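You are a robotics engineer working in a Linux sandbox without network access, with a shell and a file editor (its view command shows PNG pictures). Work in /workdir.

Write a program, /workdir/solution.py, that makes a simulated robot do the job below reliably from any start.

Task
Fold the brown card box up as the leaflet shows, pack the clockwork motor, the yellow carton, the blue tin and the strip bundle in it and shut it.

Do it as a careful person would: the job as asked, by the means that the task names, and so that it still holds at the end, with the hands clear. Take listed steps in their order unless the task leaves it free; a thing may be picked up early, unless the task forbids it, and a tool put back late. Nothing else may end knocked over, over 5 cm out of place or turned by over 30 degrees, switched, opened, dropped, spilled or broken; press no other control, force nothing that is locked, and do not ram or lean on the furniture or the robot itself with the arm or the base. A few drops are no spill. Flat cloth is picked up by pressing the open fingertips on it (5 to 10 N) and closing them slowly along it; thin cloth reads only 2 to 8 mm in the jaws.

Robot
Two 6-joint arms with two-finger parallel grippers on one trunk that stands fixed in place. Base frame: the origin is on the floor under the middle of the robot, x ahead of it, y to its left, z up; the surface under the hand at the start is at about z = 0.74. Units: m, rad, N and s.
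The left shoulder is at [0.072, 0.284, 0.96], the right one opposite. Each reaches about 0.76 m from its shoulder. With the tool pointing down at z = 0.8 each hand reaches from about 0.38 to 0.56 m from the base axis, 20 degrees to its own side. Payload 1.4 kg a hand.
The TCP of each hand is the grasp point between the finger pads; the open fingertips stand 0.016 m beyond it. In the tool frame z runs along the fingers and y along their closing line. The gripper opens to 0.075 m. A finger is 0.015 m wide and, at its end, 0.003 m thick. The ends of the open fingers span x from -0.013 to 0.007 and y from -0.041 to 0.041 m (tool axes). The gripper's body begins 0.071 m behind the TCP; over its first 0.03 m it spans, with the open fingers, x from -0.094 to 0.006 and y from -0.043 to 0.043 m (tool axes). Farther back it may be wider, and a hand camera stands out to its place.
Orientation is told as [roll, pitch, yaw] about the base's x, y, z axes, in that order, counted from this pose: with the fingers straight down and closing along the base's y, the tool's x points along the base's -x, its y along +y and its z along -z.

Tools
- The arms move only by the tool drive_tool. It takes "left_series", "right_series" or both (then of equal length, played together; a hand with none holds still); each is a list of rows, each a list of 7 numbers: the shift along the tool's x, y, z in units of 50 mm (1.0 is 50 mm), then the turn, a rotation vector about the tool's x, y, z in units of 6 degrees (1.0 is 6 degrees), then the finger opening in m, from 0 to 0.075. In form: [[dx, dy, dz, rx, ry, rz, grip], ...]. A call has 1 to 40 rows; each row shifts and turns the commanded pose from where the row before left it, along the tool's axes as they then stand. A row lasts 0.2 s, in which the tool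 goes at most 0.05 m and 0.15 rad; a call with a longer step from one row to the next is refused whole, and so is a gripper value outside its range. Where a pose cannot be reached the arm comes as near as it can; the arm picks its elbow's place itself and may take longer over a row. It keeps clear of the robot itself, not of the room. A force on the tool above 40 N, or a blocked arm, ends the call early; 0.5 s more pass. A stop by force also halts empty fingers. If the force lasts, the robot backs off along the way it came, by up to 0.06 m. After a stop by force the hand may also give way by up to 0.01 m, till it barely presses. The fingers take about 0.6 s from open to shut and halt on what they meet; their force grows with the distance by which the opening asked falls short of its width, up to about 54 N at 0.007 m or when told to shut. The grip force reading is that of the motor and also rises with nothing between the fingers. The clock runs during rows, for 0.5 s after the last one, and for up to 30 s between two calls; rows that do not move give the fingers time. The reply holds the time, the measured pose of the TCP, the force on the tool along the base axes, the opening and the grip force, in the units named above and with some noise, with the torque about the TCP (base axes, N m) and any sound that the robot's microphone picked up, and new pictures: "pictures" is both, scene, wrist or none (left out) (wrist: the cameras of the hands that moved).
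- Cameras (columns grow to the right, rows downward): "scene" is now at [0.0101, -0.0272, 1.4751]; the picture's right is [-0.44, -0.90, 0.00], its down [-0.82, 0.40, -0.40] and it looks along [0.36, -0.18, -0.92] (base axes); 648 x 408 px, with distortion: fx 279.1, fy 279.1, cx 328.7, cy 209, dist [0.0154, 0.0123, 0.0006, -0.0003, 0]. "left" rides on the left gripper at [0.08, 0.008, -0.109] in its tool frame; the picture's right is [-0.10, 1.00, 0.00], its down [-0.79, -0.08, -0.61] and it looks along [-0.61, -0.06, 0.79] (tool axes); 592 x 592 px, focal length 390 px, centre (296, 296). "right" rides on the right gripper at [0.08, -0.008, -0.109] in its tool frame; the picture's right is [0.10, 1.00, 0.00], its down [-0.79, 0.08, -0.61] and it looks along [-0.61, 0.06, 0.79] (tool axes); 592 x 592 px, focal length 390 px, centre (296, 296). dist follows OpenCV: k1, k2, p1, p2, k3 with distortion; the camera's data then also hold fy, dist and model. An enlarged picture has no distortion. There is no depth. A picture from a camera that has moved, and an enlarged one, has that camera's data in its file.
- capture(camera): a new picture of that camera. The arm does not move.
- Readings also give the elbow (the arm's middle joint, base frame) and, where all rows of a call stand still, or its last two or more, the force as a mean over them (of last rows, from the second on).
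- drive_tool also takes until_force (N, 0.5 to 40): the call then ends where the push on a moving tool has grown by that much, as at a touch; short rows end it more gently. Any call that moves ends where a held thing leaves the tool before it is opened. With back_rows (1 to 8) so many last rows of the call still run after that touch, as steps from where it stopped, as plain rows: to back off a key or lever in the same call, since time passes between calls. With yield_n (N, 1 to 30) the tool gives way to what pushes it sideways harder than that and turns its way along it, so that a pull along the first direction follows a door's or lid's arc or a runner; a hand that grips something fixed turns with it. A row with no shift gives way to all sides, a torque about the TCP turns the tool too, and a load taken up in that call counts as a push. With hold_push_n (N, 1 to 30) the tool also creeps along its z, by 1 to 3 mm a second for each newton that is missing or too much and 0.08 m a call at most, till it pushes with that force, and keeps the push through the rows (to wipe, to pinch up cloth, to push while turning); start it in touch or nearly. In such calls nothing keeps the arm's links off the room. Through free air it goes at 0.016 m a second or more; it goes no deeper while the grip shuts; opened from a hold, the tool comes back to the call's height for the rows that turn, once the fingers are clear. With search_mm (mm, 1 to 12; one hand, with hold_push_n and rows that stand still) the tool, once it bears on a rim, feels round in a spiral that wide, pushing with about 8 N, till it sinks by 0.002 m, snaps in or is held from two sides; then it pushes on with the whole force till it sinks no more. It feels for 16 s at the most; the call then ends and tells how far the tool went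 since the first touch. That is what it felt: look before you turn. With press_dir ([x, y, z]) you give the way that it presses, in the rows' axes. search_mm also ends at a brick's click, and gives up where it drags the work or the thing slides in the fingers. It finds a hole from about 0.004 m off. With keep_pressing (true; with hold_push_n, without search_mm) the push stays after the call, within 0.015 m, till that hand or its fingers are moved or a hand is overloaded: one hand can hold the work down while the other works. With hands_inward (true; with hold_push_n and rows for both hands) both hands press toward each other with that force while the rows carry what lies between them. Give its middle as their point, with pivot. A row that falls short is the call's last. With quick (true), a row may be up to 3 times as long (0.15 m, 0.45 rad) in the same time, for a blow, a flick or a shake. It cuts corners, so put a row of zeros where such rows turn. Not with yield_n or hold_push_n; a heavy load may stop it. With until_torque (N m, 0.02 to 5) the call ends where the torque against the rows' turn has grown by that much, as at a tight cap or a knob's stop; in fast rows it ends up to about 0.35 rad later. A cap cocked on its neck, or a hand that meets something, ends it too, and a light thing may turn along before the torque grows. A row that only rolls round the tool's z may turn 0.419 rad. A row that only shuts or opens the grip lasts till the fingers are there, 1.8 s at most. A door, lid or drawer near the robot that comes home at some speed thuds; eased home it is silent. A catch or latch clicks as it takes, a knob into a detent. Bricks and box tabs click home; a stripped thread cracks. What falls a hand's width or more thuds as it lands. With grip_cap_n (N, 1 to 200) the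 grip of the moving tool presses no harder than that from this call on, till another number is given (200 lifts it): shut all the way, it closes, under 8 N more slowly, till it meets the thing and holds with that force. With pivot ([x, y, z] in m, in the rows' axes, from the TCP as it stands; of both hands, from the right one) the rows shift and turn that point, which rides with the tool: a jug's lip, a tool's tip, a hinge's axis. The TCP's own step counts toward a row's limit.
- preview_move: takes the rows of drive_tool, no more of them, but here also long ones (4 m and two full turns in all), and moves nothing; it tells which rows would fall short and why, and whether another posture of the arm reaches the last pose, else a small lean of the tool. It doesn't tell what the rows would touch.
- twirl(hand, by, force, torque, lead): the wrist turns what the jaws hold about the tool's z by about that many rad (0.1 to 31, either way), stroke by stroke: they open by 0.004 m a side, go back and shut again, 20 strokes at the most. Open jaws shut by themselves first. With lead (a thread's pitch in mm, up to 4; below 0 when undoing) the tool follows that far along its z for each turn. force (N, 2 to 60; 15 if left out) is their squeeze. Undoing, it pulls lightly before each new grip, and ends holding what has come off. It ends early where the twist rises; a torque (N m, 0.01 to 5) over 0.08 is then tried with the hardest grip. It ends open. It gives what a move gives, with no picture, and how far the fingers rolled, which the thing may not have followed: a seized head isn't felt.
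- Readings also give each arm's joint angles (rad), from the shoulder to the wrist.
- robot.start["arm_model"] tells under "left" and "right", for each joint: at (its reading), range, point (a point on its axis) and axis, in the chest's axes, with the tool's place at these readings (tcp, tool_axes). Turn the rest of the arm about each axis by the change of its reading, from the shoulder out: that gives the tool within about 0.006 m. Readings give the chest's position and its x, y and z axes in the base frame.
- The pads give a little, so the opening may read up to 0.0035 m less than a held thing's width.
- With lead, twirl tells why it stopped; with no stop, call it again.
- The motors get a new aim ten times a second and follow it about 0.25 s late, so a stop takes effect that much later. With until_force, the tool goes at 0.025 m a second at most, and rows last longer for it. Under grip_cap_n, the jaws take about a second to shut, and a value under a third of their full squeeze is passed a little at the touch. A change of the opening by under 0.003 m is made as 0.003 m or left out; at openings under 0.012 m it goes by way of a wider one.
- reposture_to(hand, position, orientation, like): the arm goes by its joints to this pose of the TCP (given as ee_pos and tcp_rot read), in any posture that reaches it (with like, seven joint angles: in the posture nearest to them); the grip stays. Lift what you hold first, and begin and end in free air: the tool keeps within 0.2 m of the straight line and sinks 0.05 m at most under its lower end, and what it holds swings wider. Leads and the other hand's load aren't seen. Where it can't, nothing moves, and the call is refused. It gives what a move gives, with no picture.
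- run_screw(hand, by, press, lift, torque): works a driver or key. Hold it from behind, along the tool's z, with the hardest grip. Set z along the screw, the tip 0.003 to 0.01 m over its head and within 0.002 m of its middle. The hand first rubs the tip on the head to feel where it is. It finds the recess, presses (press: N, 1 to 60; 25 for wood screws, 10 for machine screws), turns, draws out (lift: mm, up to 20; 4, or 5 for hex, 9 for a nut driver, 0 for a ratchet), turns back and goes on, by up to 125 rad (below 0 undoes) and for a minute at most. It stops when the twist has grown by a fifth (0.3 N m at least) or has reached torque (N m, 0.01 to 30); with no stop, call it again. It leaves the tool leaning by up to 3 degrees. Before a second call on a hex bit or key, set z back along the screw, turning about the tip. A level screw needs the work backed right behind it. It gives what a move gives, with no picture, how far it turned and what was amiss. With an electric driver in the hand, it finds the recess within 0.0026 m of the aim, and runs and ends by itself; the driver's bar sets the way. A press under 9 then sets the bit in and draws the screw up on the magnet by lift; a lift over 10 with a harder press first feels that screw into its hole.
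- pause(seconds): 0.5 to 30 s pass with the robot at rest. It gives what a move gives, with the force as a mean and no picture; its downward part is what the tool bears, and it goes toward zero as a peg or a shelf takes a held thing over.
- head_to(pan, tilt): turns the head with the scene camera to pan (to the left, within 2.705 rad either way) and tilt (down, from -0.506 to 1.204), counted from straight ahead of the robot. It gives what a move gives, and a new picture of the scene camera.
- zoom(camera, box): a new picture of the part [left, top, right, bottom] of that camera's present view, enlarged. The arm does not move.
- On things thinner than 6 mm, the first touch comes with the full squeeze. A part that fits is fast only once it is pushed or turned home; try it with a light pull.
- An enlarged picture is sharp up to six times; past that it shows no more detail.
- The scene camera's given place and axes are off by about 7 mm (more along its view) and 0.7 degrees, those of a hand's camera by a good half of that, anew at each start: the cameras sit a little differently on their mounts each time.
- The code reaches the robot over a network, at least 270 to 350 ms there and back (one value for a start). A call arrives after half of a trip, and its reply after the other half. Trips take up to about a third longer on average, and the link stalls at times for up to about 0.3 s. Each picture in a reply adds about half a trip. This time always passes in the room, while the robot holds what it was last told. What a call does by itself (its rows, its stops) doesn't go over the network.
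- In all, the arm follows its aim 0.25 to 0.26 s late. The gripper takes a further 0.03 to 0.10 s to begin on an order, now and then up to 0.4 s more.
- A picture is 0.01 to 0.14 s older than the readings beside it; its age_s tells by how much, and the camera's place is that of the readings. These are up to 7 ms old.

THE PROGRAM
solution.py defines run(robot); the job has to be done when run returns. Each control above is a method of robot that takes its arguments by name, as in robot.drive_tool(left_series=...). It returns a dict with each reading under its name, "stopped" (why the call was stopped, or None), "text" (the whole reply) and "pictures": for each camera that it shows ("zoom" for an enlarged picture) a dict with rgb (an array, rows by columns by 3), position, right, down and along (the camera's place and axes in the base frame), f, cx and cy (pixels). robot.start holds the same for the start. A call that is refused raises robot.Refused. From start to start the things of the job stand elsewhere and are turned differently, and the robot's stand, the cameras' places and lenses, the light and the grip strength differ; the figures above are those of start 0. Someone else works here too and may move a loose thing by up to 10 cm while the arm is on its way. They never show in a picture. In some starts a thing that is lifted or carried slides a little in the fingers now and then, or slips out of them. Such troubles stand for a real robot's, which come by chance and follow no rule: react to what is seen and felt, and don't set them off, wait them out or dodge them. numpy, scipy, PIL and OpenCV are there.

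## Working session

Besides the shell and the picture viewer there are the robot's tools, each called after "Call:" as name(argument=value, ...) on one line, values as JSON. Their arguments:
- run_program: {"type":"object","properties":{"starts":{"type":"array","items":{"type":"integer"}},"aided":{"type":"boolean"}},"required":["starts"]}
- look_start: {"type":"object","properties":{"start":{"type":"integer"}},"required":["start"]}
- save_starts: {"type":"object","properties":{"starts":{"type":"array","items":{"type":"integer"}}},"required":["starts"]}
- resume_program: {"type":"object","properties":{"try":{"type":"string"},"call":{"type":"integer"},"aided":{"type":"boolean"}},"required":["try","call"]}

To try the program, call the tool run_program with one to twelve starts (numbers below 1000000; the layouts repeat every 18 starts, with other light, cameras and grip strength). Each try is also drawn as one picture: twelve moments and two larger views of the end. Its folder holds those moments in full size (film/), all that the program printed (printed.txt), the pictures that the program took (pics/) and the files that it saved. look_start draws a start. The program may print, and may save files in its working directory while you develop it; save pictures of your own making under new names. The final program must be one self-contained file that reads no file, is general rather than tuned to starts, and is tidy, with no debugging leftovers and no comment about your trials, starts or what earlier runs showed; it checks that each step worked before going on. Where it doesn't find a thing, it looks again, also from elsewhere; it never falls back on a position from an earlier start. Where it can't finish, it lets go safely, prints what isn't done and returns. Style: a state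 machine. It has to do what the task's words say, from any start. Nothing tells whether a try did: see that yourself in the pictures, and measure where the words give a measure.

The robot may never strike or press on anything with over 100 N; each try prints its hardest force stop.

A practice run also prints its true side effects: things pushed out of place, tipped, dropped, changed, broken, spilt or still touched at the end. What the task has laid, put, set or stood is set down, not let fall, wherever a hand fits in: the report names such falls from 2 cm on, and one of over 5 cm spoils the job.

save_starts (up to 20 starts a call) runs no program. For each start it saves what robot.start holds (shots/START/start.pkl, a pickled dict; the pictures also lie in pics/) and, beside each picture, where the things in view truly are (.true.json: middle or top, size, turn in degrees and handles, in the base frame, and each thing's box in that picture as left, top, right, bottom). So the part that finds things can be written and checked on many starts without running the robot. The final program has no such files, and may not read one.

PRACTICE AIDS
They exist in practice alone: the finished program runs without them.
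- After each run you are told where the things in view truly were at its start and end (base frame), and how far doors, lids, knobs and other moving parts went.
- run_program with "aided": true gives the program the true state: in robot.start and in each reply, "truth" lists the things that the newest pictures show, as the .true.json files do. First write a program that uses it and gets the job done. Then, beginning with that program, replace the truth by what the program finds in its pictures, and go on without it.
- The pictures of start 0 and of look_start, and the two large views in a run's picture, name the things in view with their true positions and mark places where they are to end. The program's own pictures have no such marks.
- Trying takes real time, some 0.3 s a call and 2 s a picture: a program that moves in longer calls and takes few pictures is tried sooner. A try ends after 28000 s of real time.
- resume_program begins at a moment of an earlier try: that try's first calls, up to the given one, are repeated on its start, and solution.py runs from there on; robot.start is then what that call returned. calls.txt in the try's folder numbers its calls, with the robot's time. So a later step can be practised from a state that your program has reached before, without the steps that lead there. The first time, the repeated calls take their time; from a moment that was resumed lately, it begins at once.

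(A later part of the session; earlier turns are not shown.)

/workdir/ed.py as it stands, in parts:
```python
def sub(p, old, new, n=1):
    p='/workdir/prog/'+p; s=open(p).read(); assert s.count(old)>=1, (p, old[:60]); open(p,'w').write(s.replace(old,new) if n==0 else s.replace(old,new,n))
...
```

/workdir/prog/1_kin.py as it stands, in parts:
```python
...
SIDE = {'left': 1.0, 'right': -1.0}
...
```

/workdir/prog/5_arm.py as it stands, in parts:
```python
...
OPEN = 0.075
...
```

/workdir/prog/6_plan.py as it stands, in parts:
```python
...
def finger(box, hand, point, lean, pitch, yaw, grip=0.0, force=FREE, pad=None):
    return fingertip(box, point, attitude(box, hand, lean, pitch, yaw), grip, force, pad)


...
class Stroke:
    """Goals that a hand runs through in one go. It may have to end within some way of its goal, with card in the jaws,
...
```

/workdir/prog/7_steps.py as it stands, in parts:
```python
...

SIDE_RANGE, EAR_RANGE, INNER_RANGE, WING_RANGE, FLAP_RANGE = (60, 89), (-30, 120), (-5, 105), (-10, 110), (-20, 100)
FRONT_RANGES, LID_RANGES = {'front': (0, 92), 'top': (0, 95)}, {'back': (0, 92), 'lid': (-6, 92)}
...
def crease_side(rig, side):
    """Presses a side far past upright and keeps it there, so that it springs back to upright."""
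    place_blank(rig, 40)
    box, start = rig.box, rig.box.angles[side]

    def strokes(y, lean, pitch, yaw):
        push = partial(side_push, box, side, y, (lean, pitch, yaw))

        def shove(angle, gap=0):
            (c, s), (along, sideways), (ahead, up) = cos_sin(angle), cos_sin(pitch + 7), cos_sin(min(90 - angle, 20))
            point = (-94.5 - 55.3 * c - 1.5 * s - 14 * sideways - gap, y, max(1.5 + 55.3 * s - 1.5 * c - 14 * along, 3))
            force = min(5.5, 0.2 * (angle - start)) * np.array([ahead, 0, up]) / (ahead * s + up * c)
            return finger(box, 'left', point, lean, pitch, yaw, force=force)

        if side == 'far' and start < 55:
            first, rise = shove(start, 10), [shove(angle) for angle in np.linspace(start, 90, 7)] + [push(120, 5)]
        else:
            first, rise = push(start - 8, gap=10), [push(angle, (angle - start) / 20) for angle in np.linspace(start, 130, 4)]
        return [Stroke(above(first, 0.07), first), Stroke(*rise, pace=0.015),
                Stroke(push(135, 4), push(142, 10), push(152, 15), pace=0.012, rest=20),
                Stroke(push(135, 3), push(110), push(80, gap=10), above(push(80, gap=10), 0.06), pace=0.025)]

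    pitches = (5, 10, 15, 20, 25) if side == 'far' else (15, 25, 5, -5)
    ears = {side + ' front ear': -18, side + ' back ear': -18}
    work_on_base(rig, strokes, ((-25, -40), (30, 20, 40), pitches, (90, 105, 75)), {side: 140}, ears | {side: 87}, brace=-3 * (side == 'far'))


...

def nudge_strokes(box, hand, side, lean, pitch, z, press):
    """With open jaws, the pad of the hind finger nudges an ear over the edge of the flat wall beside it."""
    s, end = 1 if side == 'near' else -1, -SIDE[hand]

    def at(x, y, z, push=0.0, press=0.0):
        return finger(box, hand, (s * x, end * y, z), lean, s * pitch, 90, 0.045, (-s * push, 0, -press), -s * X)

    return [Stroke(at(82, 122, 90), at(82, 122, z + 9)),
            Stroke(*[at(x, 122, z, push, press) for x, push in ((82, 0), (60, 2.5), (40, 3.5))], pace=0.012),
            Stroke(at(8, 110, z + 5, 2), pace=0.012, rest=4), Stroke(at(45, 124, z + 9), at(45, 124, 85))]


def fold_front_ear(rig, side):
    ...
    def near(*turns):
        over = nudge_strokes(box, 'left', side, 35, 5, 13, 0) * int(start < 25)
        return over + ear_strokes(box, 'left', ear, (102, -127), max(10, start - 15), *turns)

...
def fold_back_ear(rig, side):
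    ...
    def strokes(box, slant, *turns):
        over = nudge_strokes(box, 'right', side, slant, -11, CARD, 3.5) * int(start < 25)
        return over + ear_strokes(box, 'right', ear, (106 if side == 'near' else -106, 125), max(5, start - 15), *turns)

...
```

```bash
cd /workdir && cat prog/3_see.py prog/4_fit.py
```

```text
# ---------------------------------------------------------------- pictures

LEAFLET = 0.185


class View:
    """A picture with its camera. The rows of axes are the picture's right, its down and its line of sight."""

    def __init__(self, picture, gain):
        self.rgb = np.asarray(picture['rgb'], np.float32) * np.float32(gain)
        self.position = np.array(picture['position'], float)
        self.axes = matrix(rotvec(np.array([picture[k] for k in ('right', 'down', 'along')], float)))
        self.focal = np.array([picture['f'], picture.get('fy', picture['f'])])
        self.centre = np.array([picture['cx'], picture['cy']], float)
        self.dist = picture.get('dist')
        self.size = np.array(self.rgb.shape[1::-1])

    def moved(self, change):
        view = object.__new__(View)
        view.__dict__.update(self.__dict__, position=self.position + change[:3], axes=self.axes @ matrix(change[3:6]).T)
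        return view

    def project(self, points):
        local = (points - self.position) @ self.axes.T
        xy = local[..., :2] / np.maximum(local[..., 2:], 1e-3)
        if self.dist is not None:
            k1, k2, p1, p2, k3 = self.dist
            x, y = xy[..., 0], xy[..., 1]
            r2 = x * x + y * y
            radial = 1 + r2 * (k1 + r2 * (k2 + r2 * k3))
            xy = np.stack([x * radial + 2 * p1 * x * y + p2 * (r2 + 2 * x * x), y * radial + p1 * (r2 + 2 * y * y) + 2 * p2 * x * y], -1)
        return self.centre + self.focal * xy

    def ray(self, pixel):
        return unit(np.r_[(np.asarray(pixel) - self.centre) / self.focal, 1.0] @ self.axes)

    def shows(self, pixels, margin=3):
        return ((pixels > margin) & (pixels < self.size - margin)).all(-1)

    def sample(self, pixels):
        at = np.clip(pixels - 0.5, -9, 2000).astype(np.float32)
        return cv2.remap(self.rgb, at[..., 0], at[..., 1], cv2.INTER_LINEAR)


def white_balance(camera, picture):
    """Gains that turn grey things grey: the walls and arms for the head camera, the gripper's body for a hand's."""
    rgb = np.asarray(picture['rgb'], float)
    pixels = rgb.reshape(-1, 3)
    bright = pixels.sum(1) > np.percentile(pixels.sum(1), 75)
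    grey = np.median(pixels[bright], 0) if camera == 'scene' else rgb[510:, 130:460].mean((0, 1))
    return grey.mean() / grey


def warmth(rgb):
    """About 0.16 on the brown card, 0 on the robot and -0.1 on the table."""
    return (rgb[..., 0] - rgb[..., 2]) / (rgb.sum(-1) + 10)


def is_card(rgb):
    red, green, blue = np.moveaxis(rgb, -1, 0)
    return (warmth(rgb) > 0.09) & (warmth(rgb) < 0.27) & (green > blue + 0.25 * (red - blue)) & (green < red + 3)


def is_table(rgb):
    red, green, blue = np.moveaxis(rgb, -1, 0)
    return (warmth(rgb) < -0.045) & (green > red + 0.3 * (blue - red))


def table_grid(cell, x_range=(0.05, 0.85), y_range=(-0.75, 0.7), height=0.0):
    x, y = np.meshgrid(np.arange(*x_range, cell), np.arange(*y_range, cell), indexing='ij')
    return np.stack([x, y, np.full_like(x, TABLE + height)], -1)


def find_blank(view, cell=0.006):
    """The flat blank's place, roughly, by laying its outline over the table seen from above."""
    grid = table_grid(cell, (-0.3, 1.15), (-0.8, 0.8))
    rgb = view.sample(view.project(grid))
    evidence = is_card(rgb).astype(np.float32) - (warmth(rgb) < -0.04)
    half = int(0.37 / cell)
    best = (0.0, None)
    for yaw in range(0, 360, 3):
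        mask = np.zeros((2 * half + 1,) * 2, np.uint8)
        for panel in PANELS.values():
            corners = np.array(panel[3]) @ turn(Z, yaw)[:2, :2].T / 1000 / cell + half
            cv2.fillPoly(mask, [np.round(corners[:, ::-1] * 16).astype(np.int32)], 1, shift=4)
        pattern = 2.0 * mask - cv2.dilate(mask, np.ones((7, 7), np.uint8))
        score = cv2.matchTemplate(evidence, pattern.astype(np.float32), cv2.TM_CCORR) / mask.sum()
        i, j = np.unravel_index(score.argmax(), score.shape)
        if score[i, j] > best[0]:
            best = (score[i, j], Box(*grid[i + half, j + half, :2], yaw))
    return best[1] if best[0] > 0.55 else None


def blank_outline(box):
    points = np.vstack([EDGES[name][0] for name in PANELS])
    normals = np.vstack([EDGES[name][1] for name in PANELS])
    free = ~np.any([inside(panel[3], points + 4 * normals) for panel in PANELS.values()], 0)
    return box.on('base', np.c_[points[free], np.full(free.sum(), CARD)]), np.c_[normals[free], np.zeros(free.sum())] @ box.R.T


def image_normals(view, points, outward, tangent):
    pixels = view.project(points)
    along = view.project(points + 0.001 * tangent) - pixels
    normals = along[:, ::-1] * [1, -1] / (np.linalg.norm(along, axis=1, keepdims=True) + 1e-9)
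    return pixels, normals * np.sign(((view.project(points + 0.001 * outward) - pixels) * normals).sum(1, keepdims=True))


def card_rim(view, pixels, normals, reach):
    """Along each normal, the place where card gives way to table, and whether there is one."""
    steps = np.arange(-reach - 4, reach + 10.1, 0.5)
    rgb = view.sample(pixels[:, None] + normals[:, None] * steps[:, None])
    warm = warmth(rgb)
    fall = -ndimage.gaussian_filter1d(rgb[..., 0] - rgb[..., 2], 1.5, axis=1, order=1)
    fits = (np.roll(warm, 6, 1) > 0.09) & (np.min([np.roll(warm, -k, 1) for k in (6, 10, 14, 19)], 0) < -0.035)
    score = np.where(fits & (np.abs(steps) <= reach), fall, 0)
    rows, k = np.arange(len(pixels)), np.clip(score.argmax(1), 1, len(steps) - 2)
    before, peak, after = fall[rows, k - 1], fall[rows, k], fall[rows, k + 1]
    offset = steps[k] + 0.5 * np.clip((before - after) / (2 * (before - 2 * peak + after) - 1e-9), -1, 1)
    return pixels + normals * offset[:, None], (score[rows, k] > 1.5) & view.shows(pixels)


def locate_camera(view, box, reaches, spread):
    """Shift and turn of the camera that lay the flat blank's outline on the picture, with their weight matrix."""
    points, outward = blank_outline(box)
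    change = np.zeros(6)
    for reach in reaches:
        pixels, normals = image_normals(view.moved(change), points, outward, np.cross(Z, outward))
        rim, found = card_rim(view, pixels, normals, reach)
        if found.sum() < 40:
            return None

        def misfit(x):
            return np.r_[((view.moved(x).project(points[found]) - rim[found]) * normals[found]).sum(1), x / spread]

        fit = least_squares(misfit, change, loss='cauchy', f_scale=max(reach / 5, 0.6), x_scale=0.002, max_nfev=12)
        change = fit.x
    if np.percentile(np.abs(fit.fun), 70) > 0.8:
        return None
    return change, fit.jac[:-6].T @ fit.jac[:-6]


def table_extent(view, cell=0.002):
    """The table's near edge (x) and its left end (y). An edge that the robot's own plate hides counts as lying under it."""
    grid = table_grid(cell, y_range=(-0.9, 0.9))
    blue = cv2.morphologyEx(is_table(view.sample(view.project(grid))).astype(np.uint8), cv2.MORPH_OPEN, np.ones((7, 7), np.uint8))
    labels, _ = ndimage.label(blue)
    seen = (np.bincount(labels.ravel()) > 1500)[labels] & (labels > 0)
    middle = seen[:, np.abs(grid[0, :, 1] + 0.05) < 0.35]
    first = np.percentile(grid[middle.argmax(0)[middle.any(0)], 0, 0], 20)
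    return (1.028 * first if first > 0.207 else 0.15), np.percentile(grid[seen][:, 1], 99.9)


def find_leaflet(view, hidden, cell=0.005):
    """The middle of the leaflet's foot and its yaw: table before it and on both flanks, paper beyond it."""
    grid = table_grid(cell, (0.3, 1.0), (-0.8, 0.7))
    pixels = view.project(grid)
    rgb = view.sample(pixels)
    covered = cv2.remap(hidden.astype(np.uint8), *np.moveaxis(pixels, -1, 0).astype(np.float32), cv2.INTER_NEAREST) > 0
    evidence = np.where(is_table(rgb), 1, np.where(is_card(rgb) | covered, 0, -1)).astype(np.float32)
    offsets = np.stack(np.meshgrid(np.arange(-20, 21), np.arange(-52, 53), indexing='ij'), -1) * cell
    best = (-np.inf, None)
    for yaw in np.arange(-18, 18.1, 1.5):
        beyond, along = np.moveaxis(offsets @ turn(Z, yaw)[:2, :2], -1, 0)
        flank = (np.abs(along) > LEAFLET + 0.015) & (np.abs(along) < LEAFLET + 0.06) & (beyond > 0)
        pattern = (np.abs(beyond) < 0.022) * (3.0 * flank - np.clip(beyond / cell, -1, 1) * (np.abs(along) < LEAFLET))
        score = cv2.matchTemplate(evidence, pattern.astype(np.float32), cv2.TM_CCORR)
        i, j = np.unravel_index(score.argmax(), score.shape)
        if score[i, j] > best[0]:
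            best = (score[i, j], Box(*grid[i + 20, j + 52, :2], yaw))
    return best[1]


# ---------------------------------------------------------------- the things to pack

SIZES = {'clockwork motor': (64, 42, 22), 'yellow carton': (62, 42, 22), 'blue tin': (47, 47, 22), 'strip bundle': (89, 13, 17)}


def colour_of(name, rgb):
    red, green, blue = np.moveaxis(rgb / (rgb.sum(-1, keepdims=True) + 10), -1, 0)
    return {'clockwork motor': (red > 0.42) & (green < 0.275),
            'yellow carton': (blue < 0.175) & (green > 0.33),
            'blue tin': (blue > 0.415) & (red < 0.235) & (green < 0.31),
            'strip bundle': (green > red + 0.07) & (green > blue + 0.05)}[name]


def corners_of(name):
    """A thing's corners round the middle of its foot (mm)."""
    length, width, height = SIZES[name]
    if length == width:
        rim = [(length / 2 * np.cos(a), length / 2 * np.sin(a)) for a in np.arange(16) * np.pi / 8]
    else:
        rim = mirrored([(length / 2, -width / 2), (length / 2, width / 2)])
    return np.array([(x, y, z) for x, y in rim for z in (0, height)])


def rim_of(name):
    """Points round the edge of a thing's top (mm)."""
    top = corners_of(name)[1::2]
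    return np.vstack([top + t * (np.roll(top, 1, 0) - top) for t in np.arange(0, 1, len(top) / 32)])


def silhouette(view, points, corner, shape):
    mask = np.zeros(shape, np.uint8)
    pixels = np.clip(np.round((view.project(points) - corner - 0.5) * 16), -1e5, 1e5).astype(np.int32)
    return cv2.fillConvexPoly(mask, cv2.convexHull(pixels), 1, shift=4)


def spot_thing(view, name, plausible):
    """The largest patch of a thing's colour that lies at a plausible place: that place, and the patch's pixels."""
    scale = view.focal[0] / (view.position[2] - TABLE) / 1000
    mask = colour_of(name, cv2.GaussianBlur(view.rgb, (0, 0), 0.6 + 0.4 * scale)).astype(np.uint8)
    mask = cv2.morphologyEx(mask, cv2.MORPH_OPEN, np.ones((2 + int(1.5 * scale),) * 2, np.uint8))
    labels, count = ndimage.label(cv2.dilate(mask, np.ones((int(36 * scale) + 1,) * 2, np.uint8)))
    labels *= mask
    areas = np.bincount(labels.ravel(), minlength=count + 1)[1:]
    for label in np.argsort(-areas)[:5]:
        pixels = np.argwhere(labels == label + 1)[:, ::-1]
        ray = view.ray(pixels.mean(0) + 0.5)
        distance = (TABLE + SIZES[name][2] / 1500 - view.position[2]) / min(ray[2], -0.05)
        place = view.position + distance * ray
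        if areas[label] * (1000 * distance / view.focal[0]) ** 2 > 0.1 * np.prod(SIZES[name][:2]) and plausible(place):
            return place, pixels
    return None


def measure_thing(view, name, plausible, box):
    """A thing's pose and the share of its outline that is in view, or None. The box's near side may hide a part of it."""
    found = spot_thing(view, name, plausible)
    if found is None:
        return None
    place, pixels = found
    margin = int(0.05 * view.focal[0] / np.linalg.norm(place - view.position)) + 4
    low, high = np.maximum(pixels.min(0) - margin, 0), pixels.max(0) + margin
    rgb = view.rgb[low[1]:high[1], low[0]:high[0]]
    patch = cv2.fillConvexPoly(np.zeros(rgb.shape[:2], np.uint8), cv2.convexHull((pixels - low).astype(np.int32)), 1)
    screened = silhouette(view, box.on('near', PANELS['near'][3] @ np.eye(2, 3)), low, patch.shape)
    fill = np.where(patch, 1.0, np.where(screened, 0.0, np.where(is_table(rgb) | is_card(rgb), -1.0, -0.3)))
    corners = corners_of(name)

    def cover(pose):
        return silhouette(view, Box(*pose).on('base', corners), low, patch.shape)

    def score(pose):
        return float((cover(pose) * fill).sum())

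    pose = max((np.r_[place[:2], yaw] for yaw in range(0, 180, 12)), key=score)
    for step in (6, 3, 1.5, 0.7):
        ways = np.diag([0.001, 0.001, 1.0]) @ turn(Z, -pose[2]) * step
        while (better := max([pose, *(pose + ways), *(pose - ways)], key=score)) is not pose:
            pose = better
    whole = cv2.contourArea(cv2.convexHull(view.project(Box(*pose).on('base', corners)).astype(np.float32)))
    return Box(*pose), float((cover(pose) * patch).sum()) / whole


# ---------------------------------------------------------------- measuring the box

SLABS = {name: np.array([(x, y, z) for x, y in panel[3] if y > -199 for z in (0, CARD)]) for name, panel in PANELS.items()}
FLUTES = {name: (np.c_[points, np.full(len(points), CARD / 2)][abs(normals[:, 0]) > 0.5], normals[abs(normals[:, 0]) > 0.5] @ np.eye(2, 3))
          for name, (points, normals) in EDGES.items()}


def shape_of(angles):
    """The panels' corners, and points and normals of the cut edges that show their flutes, in the box's axes (m)."""
    box = Box(0, 0, 0, angles)
    corners, points, normals = [], [], []
    for name in PANELS:
        R, shift = box.frame(name)
        corners.append(SLABS[name] @ R.T / 1000 + shift)
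        points.append(FLUTES[name][0] @ R.T / 1000 + shift)
        normals.append(FLUTES[name][1] @ R.T)
    return np.vstack(corners), np.cumsum([len(c) for c in corners])[:-1], np.vstack(points), np.vstack(normals)


class Sight:
    """What one picture says about the box: where card is, where it is not, and where cut edges are."""

    def __init__(self, view, hidden, leaflet):
        self.view = view
        self.scale = view.focal[0] / np.linalg.norm(view.position - [0.4, 0, TABLE]) / 1000
        rgb = cv2.GaussianBlur(view.rgb, (0, 0), 0.7)
        closed = cv2.morphologyEx(rgb, cv2.MORPH_CLOSE, np.ones((int(2.5 * self.scale) * 2 + 3,) * 2, np.uint8))
        near_card = is_card(closed)
        dark = (1 - rgb.sum(-1) / (closed.sum(-1) + 1)) * near_card
        table = is_table(rgb)
        self.fill = np.where(is_card(rgb) | (dark > 0.3) & ~table, 1.0, np.where(table, -1.0, np.where(hidden, 0.0, -0.4))).astype(np.float32)
        paper = silhouette(view, leaflet.on('base', [(z / 4, y, z) for y in (-195, 195) for z in (4, 330)]), 0, table.shape) > 0
        self.fill[paper] = np.minimum(self.fill[paper], 0)
        slots = ndimage.binary_dilation(near_card & (warmth(rgb) < -0.02) & (rgb.sum(-1) > 0.5 * closed.sum(-1)), iterations=2)
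        self.cut = cv2.GaussianBlur((np.clip(dark - 0.1, 0, 0.4) * ~paper * ~slots).astype(np.float32), (0, 0), 1.6 * self.scale)

    def covered(self, shape, pose):
        pixels = self.view.project(shape[0] @ turn(Z, pose[2]).T + [*pose[:2], 0])
        mask = np.zeros(self.fill.shape, np.uint8)
        for corners in np.split(np.clip(np.round((pixels - 0.5) * 16), -1e5, 1e5).astype(np.int32), shape[1]):
            cv2.fillConvexPoly(mask, cv2.convexHull(corners), 1, shift=4)
        return mask

    def score(self, shape, pose):
        """How well a box of this shape at this pose explains the picture, in square mm."""
        R = turn(Z, pose[2])
        points = shape[2] @ R.T + [*pose[:2], 0]
        towards = self.view.position - points
        facing = np.clip(3 * (towards * (shape[3] @ R.T)).sum(1) / np.linalg.norm(towards, axis=1), 0, 1)
        at = (self.view.project(points) - 0.5).astype(np.float32)[None]
        edges = cv2.remap(self.cut, at[..., 0], at[..., 1], cv2.INTER_LINEAR)[0] @ facing
        return float(np.vdot(self.fill, self.covered(shape, pose).astype(np.float32))) / self.scale ** 2 + 80 * edges

    def misfit(self, box):
        """The share of the box's outline that lies on table, or that has card just outside it."""
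        mask = self.covered(shape_of(box.angles), box.pose)
        near, far = (np.ones((int(k * self.scale) * 2 + 1,) * 2, np.uint8) for k in (4, 10))
        inner, outer = cv2.erode(mask, near) > cv2.erode(mask, far), cv2.dilate(mask, far) > cv2.dilate(mask, near)
        return ((self.fill[inner] == -1).sum() + (self.fill[outer] == 1).sum()) / (np.abs(self.fill[inner]) == 1).sum().clip(1)

    def search(self, box, reach=0.12, spin=32):
        """The best pose on a wide grid round the one given."""
        shape, steps = shape_of(box.angles), np.arange(-reach, reach + 0.001, 0.015)
        poses = [box.pose + (dx, dy, da) for dx in steps for dy in steps for da in range(-spin, spin + 1, 8)]
        return Box(*max(poses, key=lambda pose: self.score(shape, pose)), box.angles)

    def fit(self, box, groups):
        """Settles the box's pose and some of its angles. A group gives the ranges of creases that are tried together."""
        names = [name for group in groups for name in group]
        low, high = np.array([(-9, 9), (-9, 9), (-999, 999)] + [span for group in groups for span in group.values()]).T
        first = np.r_[box.pose, [box.angles[name] for name in names]]
        units = np.r_[0.001, 0.001, 0.3, np.ones(len(names))]
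        known = {}

        def as_box(values):
            return Box(*values[:3], box.angles | dict(zip(names, values[3:])))

        def merit(values):
            key = tuple(values[3:])
            if key not in known:
                known[key] = shape_of(as_box(values).angles)
            return self.score(known[key], values[:3]) - 0.25 * np.abs((values - first) / units).sum()

        def climb(values, axes, steps):
            best = merit(values)
            for step in steps:
                while True:
                    start = values
                    for way in np.diag(units * step)[axes]:
                        for other in np.clip([values + way, values - way], low, high):
                            if (score := merit(other)) > best:
                                best, values = score, other
                    if values is start:
                        break
                    while (score := merit(other := np.clip(2 * values - start, low, high))) > best:
                        best, start, values = score, values, other
            return values

        def scan(values, group):
            axes = [3 + names.index(name) for name in group]
            step = 2 * len(axes)
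            spans = [np.arange(low[k] + (values[k] - low[k]) % step, high[k] + 0.1, step) for k in axes]
            grid = np.stack(np.meshgrid(*spans), -1).reshape(-1, len(axes))
            tries = np.tile(values, (len(grid) + 1, 1))
            tries[1:, axes] = grid
            return max(tries, key=merit)

        values = climb(first, slice(None), (4,))
        for steps in ((4, 2), (2, 1, 0.5)):
            for group in groups:
                values = scan(values, group)
            values = climb(values, slice(None), steps)
        return as_box(values)
```

```bash
cd /workdir; cat st.sh fails.sh; ./st.sh 078_start38 22 70
```

```text
#!/bin/bash
# st.sh RUN_startS STATE [head]
R=$(ls -d /workdir/runs/$1 /workdir/runs/$1_* 2>/dev/null | head -1); awk -v s="$2" '/^== /{p=($2==s)} p' $R/log.txt | sed -E 's/ d\[[^]]*\]//; s/-0([] ])/0\1/g; s/^ +//' | cut -c1-170 | head -${3:-40}
#!/bin/bash
# fails.sh RUNNO : failures with the two moves before each (states < 21)
for R in /workdir/runs/$1_start*; do echo "## $(basename $R) $(grep -c '^== end' $R/log.txt) $(tail -1 $R/printed.txt | cut -c1-60) $(grep '^== [0-9]' $R/log.txt | tail -1 | grep -oE 't[0-9]+$')"
awk -v N=${2:-2} -v M=${3:-99} '/^== /{st=$2} /!FAIL|!EXC|leant/{ if (st<M) {for(i=N;i>=1;i--) if (b[(n-i+1)%9]!="") print "   " b[(n-i+1)%9]; print st ":" $0} ; next} /^ +[.~] /{n++; b[n%9]=$0}' $R/log.txt | sed -E 's/-0([] ])/0\1/g; s/ +/ /g; s/a move was cut short: //; s/the force on the tool passed its limit//' | cut -c1-${W:-140} | head -${H:-12}; done
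== 22 shut the lid call 467 t1062
look 468 [451.  32. 170.] BW12 LID6 m0 | 0 -1 1 LID11
choose make_room [12, 0] 33 0.1s
choose arrange [12, 0] 33 0.1s
choose arrange [12] 34 0.0s
~ 469 l[-4 -105 92]e[1 -1 1]F[0 1 0] | 0 -1 1 
. 470 l[-6 -105 15]e[-1 -1 2]F[0 1 0] | 0 -1 1 
. 472 l[-1 -88 1]e[3 -3 0]F[-1 2 -13] | 0 -1 1 
~ 473 r[-7 335 124]e[-2 0 3]F[0 -1 -1] | 0 -1 1 
. 474 r[-7 321 9]e[-2 1 0]F[0 0 0] | 0 -1 1 
. 476 r[-11 82 58]e[-11 -2 10]F[1 -6 -2] | -2 -20 2 FBE88 BW63 LID58
. 477 r[2 153 88]e[2 0 -4]F[0 1 1] | -2 -20 2 BW24 LID44
. 478 r[3 63 113]e[3 64 10]F[-3 -15 -15] | -3 -20 2 FBE103 NBE105 BW49 LID68
!FAIL shut the lid a wing does not go into the tray
. 479 l[-2 -103 1]e[1 -1 0]F[0 0 0] r[3 66 113]e[0 3 0]F[0 -1 0] | -3 -20 2 FBE95 NBE90
choose withdraw [0.06, 0.02, 0] 99 0.0s
. 480 l[10 -142 57]e[3 1 -6]F[0 -1 2] | -3 -20 2 
~ 481 l[166 -239 289]e[0 3 -1]F[0 0 0] | -3 -20 2 
s l -1 -3 -1 -> 0 0 -1
choose withdraw [0.06, 0.02, 0] 76 0.0s
. 483 r[13 78 186]e[0 0 -5]F[0 0 1] | -3 -20 2 BW40 LID61
~ 484 r[32 488 288]e[-6 2 -2]F[1 0 1] | -3 -20 2 LID45
s r 5 -2 -2 -> 2 -1 -1
look 486 [457.  51. 171.] BW36 LID32 NWG35 m0 | 0 -2 1 LID45 NWG92
choose make_room [8, 0, 55] 65 0.1s
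choose arrange [8, 0, 55] 65 0.1s
choose arrange [15] 52 0.0s
~ 487 l[15 -78 113]e[2 0 3]F[-1 0 -2]o50.4 | 0 -2 1 BW25
. 488 l[12 -78 78]e[-1 0 4]F[-1 0 -2]o50.4 | 0 -2 1 
. 490 l[11 -77 24]e[-2 2 3]F[0 0 -1]o50.4 | 0 -2 1 
. 491 l[11 -78 24]e[-2 0 3]F[0 0 -1]o8.7 | 1 -1 1 
. 492 l[8 -76 25]e[-5 2 3]F[0 1 -17]o8.7 | 1 -1 1 
look 493 [456.  49. 171.]  m0 | 1 -3 1 
~ 494 r[113 173 198]e[0 0 1]F[0 0 0]o59.9 | 1 -3 1 
. 495 r[113 153 149]e[1 1 2]F[-1 0 -1]o59.9 | 1 -3 1 
. 496 r[113 154 148]e[0 2 0]F[0 0 -1] | 1 -3 1 
!FAIL fold the near wing the jaws did not get the card
. 497 l[12 -79 21]e[3 0 -3]F[0 0 1]o28.6 r[113 154 148]e[0 0 0]F[0 0 0] | 1 -5 2 
choose withdraw [0.06, 0.02, 0] 123 0.0s
. 498 l[26 -82 100]e[1 -3 -2]F[0 0 1]o28.6 | 1 -5 2 
~ 499 l[162 -228 289]e[-2 1 -1]F[0 0 1]o28.6 | 1 -5 2 
s l 2 -1 -1 -> 1 0 -0
choose withdraw [0.06, 0.02, 0] 71 0.0s
. 501 r[120 173 223]e[0 1 -2]F[0 0 1] | 1 -5 2 
~ 502 r[48 503 288]e[0 0 -2]F[0 0 1] | 1 -5 2 
s r 0 0 -2 -> -1 0 -1
look 504 [456.  52. 172.] BW32 LID36 NWG38 m0 | 0 -1 1 LID44 NWG92
choose make_room [8, 0, 55] 67 0.1s
choose arrange [8, 0, 55] 67 0.1s
choose arrange [15] 54 0.0s
~ 505 l[13 -78 109]e[0 0 0]F[0 0 0]o50.7 | 0 -1 1 
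. 506 l[12 -79 75]e[-1 0 1]F[0 0 0]o50.7 | 0 -1 1 
. 508 l[13 -78 21]e[0 0 0]F[0 0 0]o50.7 | 0 -1 1 
. 509 l[14 -79 20]e[1 0 -1]F[0 0 0]o8.7 | 0 -1 1 
. 510 l[11 -78 21]e[-2 0 0]F[0 1 -16]o8.7 | 0 -1 1 
look 511 [456.  51. 172.]  m0 | 0 -2 1 
~ 512 r[112 173 195]e[0 0 0]F[0 0 0]o59.9 | 0 -2 1 
. 513 r[111 153 149]e[0 -1 4]F[-1 -1 -2]o59.9 | 0 -2 1 LID49
. 514 r[112 154 145]e[1 1 0]F[0 0 0] | 0 -2 1 LID44
!FAIL fold the near wing the jaws did not get the card
. 515 l[16 -80 15]e[5 -1 -5]F[0 0 2]o28.8 r[111 155 145]e[-1 1 0]F[0 0 0] | 0 -2 1 
choose withdraw [0.06, 0.02, 0] 124 0.0s
. 516 l[26 -80 96]e[-2 -1 -3]F[0 0 1]o28.8 | 0 -2 1 BW20
~ 517 l[157 -228 288]e[-4 0 -2]F[0 0 1]o28.8 | 0 -2 1 
s l 4 0 -2 -> 2 0 0
choose withdraw [0.06, 0.02, 0] 76 0.0s
. 519 r[119 172 222]e[0 0 0]F[0 0 0] | 0 -2 1 
~ 520 r[53 506 289]e[0 2 -1]F[0 0 1] | 0 -2 1 
s r -1 -2 -1 -> 0 0 -1
look 522 [456.  52. 172.] BW28 LID36 NWG87 m0 | -1 -2 1 LID44 NWG92
```

```bash
cd /workdir && ls runs/ | tail -14; R=$(ls -d runs/078_start38*); ls $R $R/film; ls $R/pics | tail -30 | tr '\n' ' '; for s in 11 12 13 14 15 16; do ./st.sh 078_start38 $s 100 | grep -E '^==|look' ; done; cat mont.py
```

```text
077_start49
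077_start52
078_start38
078_start40
078_start42
078_start43
078_start46
078_start47
078_start51
078_start54
078_start57
078_start62
078_start67
078_start70
runs/078_start38:
calls.txt
film
film.png
log.txt
pics
printed.txt
solution.py
state_00.txt
state_01.txt
state_02.txt
state_03.txt
state_04.txt
state_05.txt
state_06.txt
state_07.txt
state_08.txt
state_09.txt
state_10.txt
state_11.txt
state_12.txt
state_13.txt
state_14.txt
state_15.txt
state_16.txt
state_17.txt
state_18.txt
state_19.txt
state_20.txt
state_21.txt
state_22.txt

runs/078_start38/film:
00_0s.png
01_49s.png
02_118s.png
03_192s.png
04_308s.png
05_489s.png
06_765s.png
07_921s.png
08_991s.png
09_1121s.png
10_1369s.png
11_1478s.png
666_zoom.json 666_zoom.png 667_zoom.json 667_zoom.png 668_scene.json 668_scene.png 669_zoom.json 669_zoom.png 670_zoom.json 670_zoom.png 671_scene.json 671_scene.png 672_zoom.json 672_zoom.png 673_zoom.json 673_zoom.png 676_zoom.json 676_zoom.png 691_zoom.json 691_zoom.png 694_zoom.json 694_zoom.png 701_zoom.json 701_zoom.png 704_zoom.json 704_zoom.png 709_zoom.json 709_zoom.png 720_zoom.json 720_zoom.png == 11 fold the near back ear call 234 t546
look 235 [415. -17. 184.] NBE-18 m0 | 0 -1 -1 NBE-17
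look 242 [416. -20. 184.]  m0 | 1 -1 0 
look 256 [416. -18. 184.] NBE90 m0 | 0 -1 0 
== 12 fold the far back ear call 256 t596
look 257 [416. -18. 184.] FBE-8 m0 | 0 -1 0 
look 264 [417. -18. 184.]  m0 | 1 0 0 
look 278 [415. -18. 184.] FBE110 m0 | 0 -2 -1 
== 13 raise the back wall call 278 t646
look 279 [415. -18. 184.] BW0 LID0 m0 | 0 -1 -1 LID-1
look 286 [416. -19. 184.]  m0 | 1 -1 0 
look 304 [416. -21. 183.] BW28 LID22 m0 | 1 -1 0 LID24
== 14 fold the near wing call 304 t707
look 305 [416. -21. 183.] BW28 LID22 NWG1 m0 | 1 -1 0 LID24 NWG0
look 315 [428.  32. 170.]  m0 | 0 -3 0 
look 322 [427.  30. 170.]  m0 | -1 -4 0 
look 334 [428.  32. 170.] BW28 LID22 NWG90 m0 | 0 -1 0 LID24 NWG92
== 15 fold the far wing call 334 t780
look 335 [428.  32. 170.] BW28 LID23 FWG-3 m0 | 0 -1 0 LID24 FWG1
look 345 [427.  33. 155.]  m0 | 1 -2 0 
look 352 [426.  33. 155.]  m0 | 0 -3 0 
look 364 [426.  34. 154.] BW36 LID11 FWG99 m0 | 0 -1 1 LID24 FWG93
== 16 fold the flap call 364 t853
look 365 [426.  34. 154.] BW36 LID11 FL0 m0 | 0 -1 1 LID24 FL-3
look 372 [426.  34. 153.]  m0 | 0 -2 1 
look 383 [426.  34. 155.] BW5 LID14 FL76 m0 | 0 -2 0 LID10 FL76
import sys,glob
from PIL import Image,ImageDraw
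# mont.py out cols scale files...
out,cols,sc=sys.argv[1],int(sys.argv[2]),float(sys.argv[3]); fs=sys.argv[4:]
ims=[Image.open(f).convert('RGB') for f in fs]
ims=[i.resize((int(i.width*sc),int(i.height*sc)),Image.LANCZOS) for i in ims]
w=max(i.width for i in ims);h=max(i.height for i in ims)
W=Image.new('RGB',(w*cols,h*((len(ims)+cols-1)//cols)))
for k,(i,f) in enumerate(zip(ims,fs)):
    ImageDraw.Draw(i).text((3,3),f.split('/')[-1][:-4],fill=(255,255,0)); W.paste(i,((k%cols)*w,(k//cols)*h))
W.save(out)
```

```bash
cd /workdir && for s in 67 40 43 46 70 54; do echo "# $s"; ./st.sh 078_start$s 22 16 | grep -E '^\. ' | sed -n '2p;4,6p'; done; for s in 19 30 32 35 52 45 36 41 29 39; do echo "# $s"; ./st.sh 077_start$s 22 18 | grep -E '^\. ' | sed -n '2p;4,6p'; done
```

```text
# 67
. 542 l[-6 -89 3]e[-1 -4 2]F[0 1 -13] | 1 -2 1 
. 546 r[-1 79 53]e[-1 -6 5]F[0 -3 1] | 2 -7 2 NBE90 BW88 LID19
. 547 r[2 154 89]e[2 0 -3]F[0 1 1] | 2 -7 2 NBE87 BW45
. 548 r[5 12 92]e[5 13 -12]F[0 -2 -1] | 2 -7 2 NBE90 BW90 LID63
# 40
. 476 l[-3 -89 3]e[1 -4 2]F[0 1 -13] | 0 -1 0 
. 480 r[1 77 56]e[1 -8 8]F[0 -3 0] | 1 -7 0 BW90 LID21
. 481 r[3 155 88]e[3 1 -4]F[0 1 1] | 1 -7 0 BW44 LID18
. 482 r[4 10 94]e[4 11 -10]F[0 -2 -2] | 1 -7 0 BW91 LID61
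# 43
. 532 l[-2 -86 2]e[3 -2 1]F[-1 1 -13] | 2 -2 -1 
. 536 r[-1 81 56]e[-1 -7 8]F[0 -4 -1] | 2 -5 0 BW90 LID20
. 537 r[2 165 85]e[2 1 -3]F[0 1 1] | 2 -5 0 BW53
. 538 r[0 6 96]e[0 7 -7]F[0 -2 -1] | 2 -5 0 BW90 LID62
# 46
. 475 l[-3 -90 2]e[1 -4 1]F[-1 2 -13] | 1 -1 0 
. 479 r[0 75 58]e[0 -10 10]F[0 -2 0] | 3 -8 1 BW87 LID17
. 480 r[2 154 89]e[2 0 -3]F[0 1 1] | 3 -8 1 BW45 LID15
. 481 r[3 7 94]e[3 8 -10]F[0 -2 -1] | 3 -8 1 BW90 LID62
# 70
. 507 l[-3 -87 2]e[1 -3 1]F[0 1 -13] | 1 0 1 
. 511 r[2 79 54]e[2 -6 6]F[0 -3 0] | 1 -5 1 BW90 LID22
. 512 r[2 154 91]e[2 0 -1]F[0 0 0] | 1 -5 1 BW43 LID20
. 513 r[3 9 93]e[3 10 -10]F[0 -2 -1] | 1 -5 1 BW90 LID62
# 54
. 911 l[-2 -89 1]e[2 -4 0]F[-1 2 -13] | 0 1 -1 
. 915 r[0 81 50]e[0 -4 2]F[0 -3 1] | 1 -7 0 BW82 LID19
. 916 r[2 153 90]e[2 -1 -2]F[0 1 1] | 1 -7 0 BW43
. 917 r[4 7 95]e[4 8 -9]F[0 -2 -1] | 1 -7 0 BW90 LID62
# 19
. 560 l[-3 -88 2]e[1 -4 1]F[-1 2 -13] | -1 0 1 
. 564 r[-1 75 60]e[-1 -10 12]F[0 -3 -1] | 0 -7 1 BW90 LID21
. 565 r[1 153 91]e[1 -1 -1]F[0 1 1] | 0 -7 1 BW45 LID18
. 566 r[4 6 94]e[4 8 -10]F[0 -1 -1] | 0 -7 1 BW90 LID61
# 30
. 497 l[-5 -88 1]e[2 -3 0]F[-1 1 -13] | 1 -2 0 
. 501 r[-1 80 52]e[-1 -5 4]F[0 -3 0] | 1 -4 1 BW89 LID16
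. 502 r[0 153 88]e[0 0 -4]F[0 2 2] | 1 -4 1 BW46
. 503 r[3 8 94]e[3 9 -10]F[0 -2 -1] | 1 -4 0 BW90 LID63
# 32
. 546 l[-5 -88 4]e[-1 -3 3]F[0 1 -13] | 1 0 -1 
. 550 r[1 78 55]e[1 -7 7]F[0 -4 0] | 1 -6 0 BW90 LID22
. 551 r[0 154 90]e[0 0 -2]F[0 1 1] | 1 -6 0 BW44 LID20
. 552 r[4 8 96]e[4 9 -8]F[0 -2 -2] | 1 -5 0 BW90 LID62
# 35
. 477 l[-3 -87 2]e[1 -4 1]F[-1 2 -13] | 2 0 0 
. 481 r[-1 80 51]e[-1 -5 3]F[0 -3 1] | 2 -3 0 NBE90 BW90 LID16
. 482 r[3 153 90]e[3 -1 -2]F[0 1 1] | 2 -3 0 NBE86 BW46
. 483 r[5 7 92]e[5 8 -12]F[0 -1 -1] | 2 -3 0 NBE90 BW90 LID65
# 52
. 504 l[-2 -89 2]e[1 -4 1]F[0 2 -13] | 3 0 1 
. 508 r[0 80 53]e[0 -5 5]F[0 -4 0] | 3 -4 1 BW90 LID23
. 509 r[2 153 89]e[2 -1 -3]F[0 1 1] | 3 -4 1 BW44 LID21
. 510 r[4 9 93]e[4 10 -10]F[0 -2 -1] | 3 -4 1 BW90 LID63
# 45
. 511 l[-4 -88 1]e[2 -2 0]F[-1 1 -13] | 1 0 0 
. 515 r[-1 77 56]e[-1 -8 8]F[0 -3 0] | 1 -5 1 BW90 LID20
. 516 r[1 153 90]e[1 -1 -2]F[0 1 1] | 1 -5 1 BW44 LID18
. 517 r[3 6 94]e[3 7 -10]F[0 -1 -1] | 1 -5 1 BW90 LID64
# 36
. 539 l[-1 -90 -1]e[3 -2 -2]F[-1 1 -12] | -3 0 0 
. 543 r[0 81 55]e[0 -7 7]F[0 -3 0] | -3 -6 1 NBE90 BW88 LID26
. 544 r[3 163 84]e[3 -1 -4]F[0 3 2] | -3 -6 1 BW47
. 545 r[1 6 94]e[1 7 -9]F[0 -1 -1] | -3 -6 1 BW90 LID60
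# 41
. 519 l[-3 -87 3]e[1 -2 2]F[0 1 -13] | 1 0 0 
. 523 r[0 74 60]e[0 -11 12]F[0 -3 -1] | 1 -10 1 BW90 LID24
. 524 r[1 154 90]e[1 0 -2]F[0 0 1] | 1 -10 1 BW43 LID20
. 525 r[3 6 95]e[3 7 -9]F[0 -2 -1] | 1 -10 1 BW90 LID61
# 29
. 519 l[-1 -90 2]e[1 -4 1]F[0 2 -13] | 1 0 0 
. 523 r[0 77 58]e[0 -8 10]F[0 -3 -1] | 1 -7 0 NBE90 BW90 LID18
. 524 r[3 153 88]e[3 -1 -4]F[0 2 2] | 1 -7 0 BW47 LID16
. 525 r[4 8 94]e[4 9 -10]F[0 -2 -1] | 1 -7 0 BW90 LID64
# 39
. 476 l[-1 -90 -1]e[3 -5 -2]F[-1 1 -12] | 0 -1 0 
. 480 r[1 76 56]e[1 -9 8]F[0 -2 0] | 0 -9 1 BW90 LID25
. 481 r[2 154 89]e[2 0 -3]F[0 1 1] | 0 -9 1 BW44 LID21
. 482 r[4 7 93]e[4 8 -11]F[0 -2 -1] | 0 -9 1 BW90 LID60
```

```bash
cd /workdir && R=runs/078_start38; ls $R/pics | grep -E '^4(6[0-9]|7[0-9]|8[0-9]).*png' | tr '\n' ' '; grep -oE '(FBE|NBE|FS|NS|FWG|NWG)-?[0-9]+' $R/log.txt | tr '\n' ' ' | cut -c1-900; python3 mont.py /tmp/a.png 2 1 $R/pics/468_zoom.png $R/pics/486_zoom.png
```

```text
463_zoom.png 464_scene.png 465_zoom.png 466_zoom.png 467_scene.png 468_zoom.png 470_left.png 481_zoom.png 482_scene.png 483_zoom.png 484_zoom.png 485_scene.png 486_zoom.png 488_left.png NS5 FS0 FS39 NS9 FS4 NS1 FS1 FS49 NS4 FS53 NS2 FS30 NS12 FS25 NS126 NBE-2 NS67 NS67 FS17 NS67 FS17 FS122 FBE-2 FS145 FBE-23 FS84 FBE-9 NS67 FS88 NS67 FS88 NS127 NS150 NBE-38 NS86 NBE-17 NS85 FS88 NS86 NS84 NS86 NS88 NS86 NS81 NS78 NS80 FS88 FS74 FS79 FS92 FS84 NS92 NS87 FS87 FS90 NS90 FS88 NS88 NBE-18 NBE-17 NBE30 NBE64 NBE32 NBE154 NBE89 NBE90 FBE-8 FBE15 FBE63 FBE31 FBE164 FBE95 FBE110 NWG1 NWG0 NWG29 NWG154 NWG92 NWG90 NWG92 FWG-3 FWG1 FWG156 FWG93 FWG99 FWG93 FBE64 FBE76 FBE88 FBE103 NBE105 FBE95 NBE90 NWG35 NWG92 NWG38 NWG92 NWG87 NWG92 NWG88 NWG92 FWG100 FWG93 FWG88 FWG93 FWG100 FWG93 FWG88 FWG85 FWG91 FWG98 FWG91 FBE102 NBE100 FBE95 NBE92 NWG90 NBE89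 NWG30 NWG90 NWG75 NWG91 
```

View /tmp/a.png

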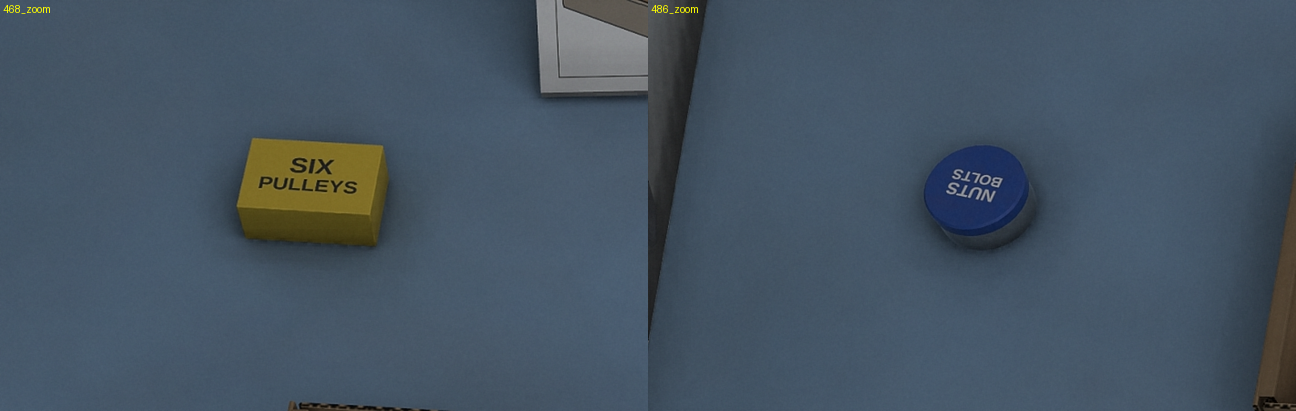

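```bash
cd /workdir && R=runs/078_start38; grep -n -B12 -A8 'FBE64' $R/log.txt | sed -E 's/-0([] ])/0\1/g; s/ +/ /g' | cut -c1-150; cat ck.py
```

```text
454- look 411 [431. 37. 170.] BW5 LID14 m0 | 0 -1 0 LID10
455- seen head motor 34 38 1 s1.01 err 3 0 0
456-== 19 pack the yellow carton call 413 t953
457- look 414 [431. 37. 170.] BW5 LID14 m0 | 0 -1 0 LID10
458- seen head carton -246 -106 91 s0.94 err 2 -1 1
459- !pack left [692. 98. 81.] (270, -48, 0, 0) to -30 40 90 spare 5 room 0 6 1.9s
460- ~ 417 l[-244 -106 77]e[2 0 0]F[-1 0 -1]o74.5 | 0 -1 0 
461- seen hand carton -240 -106 90 s0.89 err -4 0 0
462- . 419 l[-240 -105 9]e[0 2 2]F[0 0 -1]o74.5 | 0 -1 0 
463- . 420 l[-241 -105 10]e[-1 2 3]F[0 0 0]o61.0 | 0 -1 0 
464- . 421 l[-235 -107 66]e[5 -1 -11]F[1 0 1]o61.0 | 0 -1 0 
465- ~ 422 l[-25 43 89]e[5 3 -6]F[0 0 1]o61.0 | 0 -1 0 
466: . 423 l[-52 66 61]e[-22 26 39]F[-3 0 -6]o61.0 | -21 1 1 FBE64
467- . 424 l[-37 51 20]e[-7 11 12]F[-1 0 -4]o61.3 | -21 0 1 FBE76
468- . 425 l[-34 43 16]e[-4 3 6]F[0 0 -1]o72.2 | -21 0 1 
469- . 426 l[-29 38 97]e[1 -2 -3]F[1 0 1]o72.2 | -21 0 1 
470- ~ 427 l[145 -241 288]e[-1 0 -2]F[0 0 1]o72.2 | -21 0 1 
471- s l 0 -1 -2 -> 0 0 -2
472- look 429 [451. 32. 170.] BW13 LID6 m0 | 0 -1 1 LID11
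473- seen head carton -24 43 87 s0.99 err 4 -1 0
474-== 20 pack the blue tin call 431 t986
"""load a checkpoint offline: from ck import *; rig = ckpt('066_start2', 4)"""
import glob, os, sys
os.makedirs('/tmp/ck', exist_ok=True)
src = ''.join(open(f).read() for f in sorted(glob.glob('/workdir/prog/[1-8]_*.py')))
exec(src)
import pickle, zlib, base64
np.set_printoptions(precision=3, suppress=True, linewidth=200)
def unplain(v):
    if isinstance(v, tuple) and len(v) == 3 and isinstance(v[0], str) and v[0] == 'Box': return Box(*v[1], v[2])
    if isinstance(v, dict): return {k: unplain(x) for k, x in v.items()}
    return v
def ckpt(run, state):
    R = '/workdir/runs/' + run
    n, name, d, sc, arms = pickle.loads(zlib.decompress(base64.b64decode(open(R + '/state_%02d.txt' % state).read())))
    rig = object.__new__(Rig); rig.__dict__.update(unplain(d), arms={}, scene=object.__new__(View)); rig.scene.__dict__.update(sc)
    for h, a in arms.items():
        rig.arms[h] = object.__new__(Arm); rig.arms[h].__dict__.update(a, goal=Goal(**a['goal']))
    return rig
import json
from PIL import Image
def pic(path):
    d = json.load(open(path.replace('.png', '.json'))); d['rgb'] = np.array(Image.open(path).convert('RGB')); return d
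def sight_at(rig, run, n):
    R = '/workdir/runs/' + run
    view = View(pic('%s/pics/%03d_zoom.png' % (R, n)), rig.gain['scene']).moved(rig.scene_change)
    return Sight(view, Rig.hidden(rig, view), rig.leaflet)
```

```bash
cd /workdir && cat ed.py && python3 - <<'E'
from ed import *
sub('7_steps.py', "else (15, 25, 5, -5)\n    ears", "else (5, 0, -5, 15)\n    ears")
sub('7_steps.py', "(60, 89), (-30, 120),", "(60, 89), (-44, 120),")
sub('7_steps.py', '''def nudge_strokes(box, hand, side, lean, pitch, z, press):
    """With open jaws, the pad of the hind finger nudges an ear over the edge of the flat wall beside it."""
    s, end = 1 if side == 'near' else -1, -SIDE[hand]

    def at(x, y, z, push=0.0, press=0.0):
        return finger(box, hand, (s * x, end * y, z), lean, s * pitch, 90, 0.045, (-s * push, 0, -press), -s * X)

    return [Stroke(at(82, 122, 90), at(82, 122, z + 9)),''', '''def nudge_strokes(box, hand, side, start, lean, pitch, z, press):
    """With open jaws, the pad of the hind finger nudges an ear over the edge of the flat wall beside it."""
    s, end, wide = 1 if side == 'near' else -1, -SIDE[hand], np.clip(0.033 - 0.001 * start, 0.045, OPEN)

    def at(x, y, z, push=0.0, press=0.0, grip=0.045):
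        return finger(box, hand, (s * x, end * y, z), lean, s * pitch, 90, grip, (-s * push, 0, -press), -s * X)

    return [Stroke(at(82, 122, 90, grip=wide), at(82, 122, z + 9, grip=wide)),''')
sub('7_steps.py', "nudge_strokes(box, 'left', side, 35,", "nudge_strokes(box, 'left', side, start, 35,")
sub('7_steps.py', "nudge_strokes(box, 'right', side, slant,", "nudge_strokes(box, 'right', side, start, slant,")
E
./st.sh 078_start51 8 34
```

```text
def sub(p, old, new, n=1):
    p='/workdir/prog/'+p; s=open(p).read(); assert s.count(old)>=1, (p, old[:60]); open(p,'w').write(s.replace(old,new) if n==0 else s.replace(old,new,n))
def between(p, a, b, new):
    p='/workdir/prog/'+p; s=open(p).read(); i=s.index(a); j=s.index(b,i); open(p,'w').write(s[:i]+new+s[j:])
== 8 raise the front wall call 173 t417
look 174 [428.  69. 178.] FW0 WT0 m1 | 1 1 0 FW0 WT0
choose arrange [15] 54 0.1s
choose arrange [-15, 45, 40, 0, 50] 19 0.3s
~ 175 r[-18 43 98]e[0 0 2]F[0 0 -1] | 1 1 0 
. 176 r[-19 41 22]e[-1 -1 2]F[0 0 0] | 1 1 0 
. 178 r[-19 43 6]e[0 1 1]F[0 -1 -18] | 1 1 0 
~ 179 l[2 -188 93]e[2 -1 1]F[0 0 0]o39.9 | 1 1 0 
. 180 l[-1 -188 16]e[-1 -1 3]F[0 0 -1]o39.9 | 1 1 0 
. 181 l[1 -188 3]e[1 -1 -1]F[0 0 -1]o39.9 | 1 1 0 
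. 182 l[1 -188 3]e[1 -1 3]F[0 0 -3]o39.9 | 1 1 0 
. 183 l[1 -188 3]e[1 -1 7]F[0 0 -4]o39.9 | 1 1 0 
bias left -1.1
. 184 l[0 -175 2]e[0 1 2]F[0 6 -2]o40.4 | 1 1 0 
. 185 l[4 -108 55]e[4 51 -6]F[0 0 2]o39.9 | 1 2 0 
. 186 l[-5 -194 24]e[-1 -1 1]F[0 0 0]o48.9 | 1 2 0 
. 187 l[-5 -160 26]e[0 0 1]F[0 0 0] | 1 2 0 
!FAIL raise the front wall the jaws did not get the card
. 188 l[-5 -160 26]e[-1 0 0]F[0 0 0] r[-16 44 6]e[1 1 0]F[0 0 0] | 1 1 0 
choose withdraw [0.06, 0.02, 0] 108 0.0s
. 189 l[14 -200 83]e[2 1 -4]F[0 -1 1] | 1 1 0 
~ 190 l[111 -286 287]e[1 0 -3]F[0 0 2] | 1 1 0 
s l -1 0 -3 -> 0 0 -1
choose withdraw [0.06, 0.02, 0] 101 0.0s
. 192 r[-16 81 68]e[1 -1 -4]F[0 1 1] | 1 1 0 
~ 193 r[76 512 287]e[-1 -1 -3]F[0 0 1] | 1 1 0 
s r 1 1 -3 -> 1 1 -3
look 195 [428.  69. 178.] FW0 WT0 m1 | 1 1 0 FW0 WT-0
choose arrange [15] 54 0.1s
choose arrange [-15, 45, 40, 0, 50] 20 0.2s
~ 196 r[-18 42 97]e[1 0 2]F[0 0 0] | 1 1 0 
. 197 r[-20 42 23]e[-2 0 3]F[0 -1 -1] | 1 1 0 
. 199 r[-17 42 5]e[1 0 0]F[-1 -1 -17] | 1 2 0 
~ 200 l[2 -188 93]e[2 -1 0]F[0 0 0]o40.0 | 1 2 0 
```

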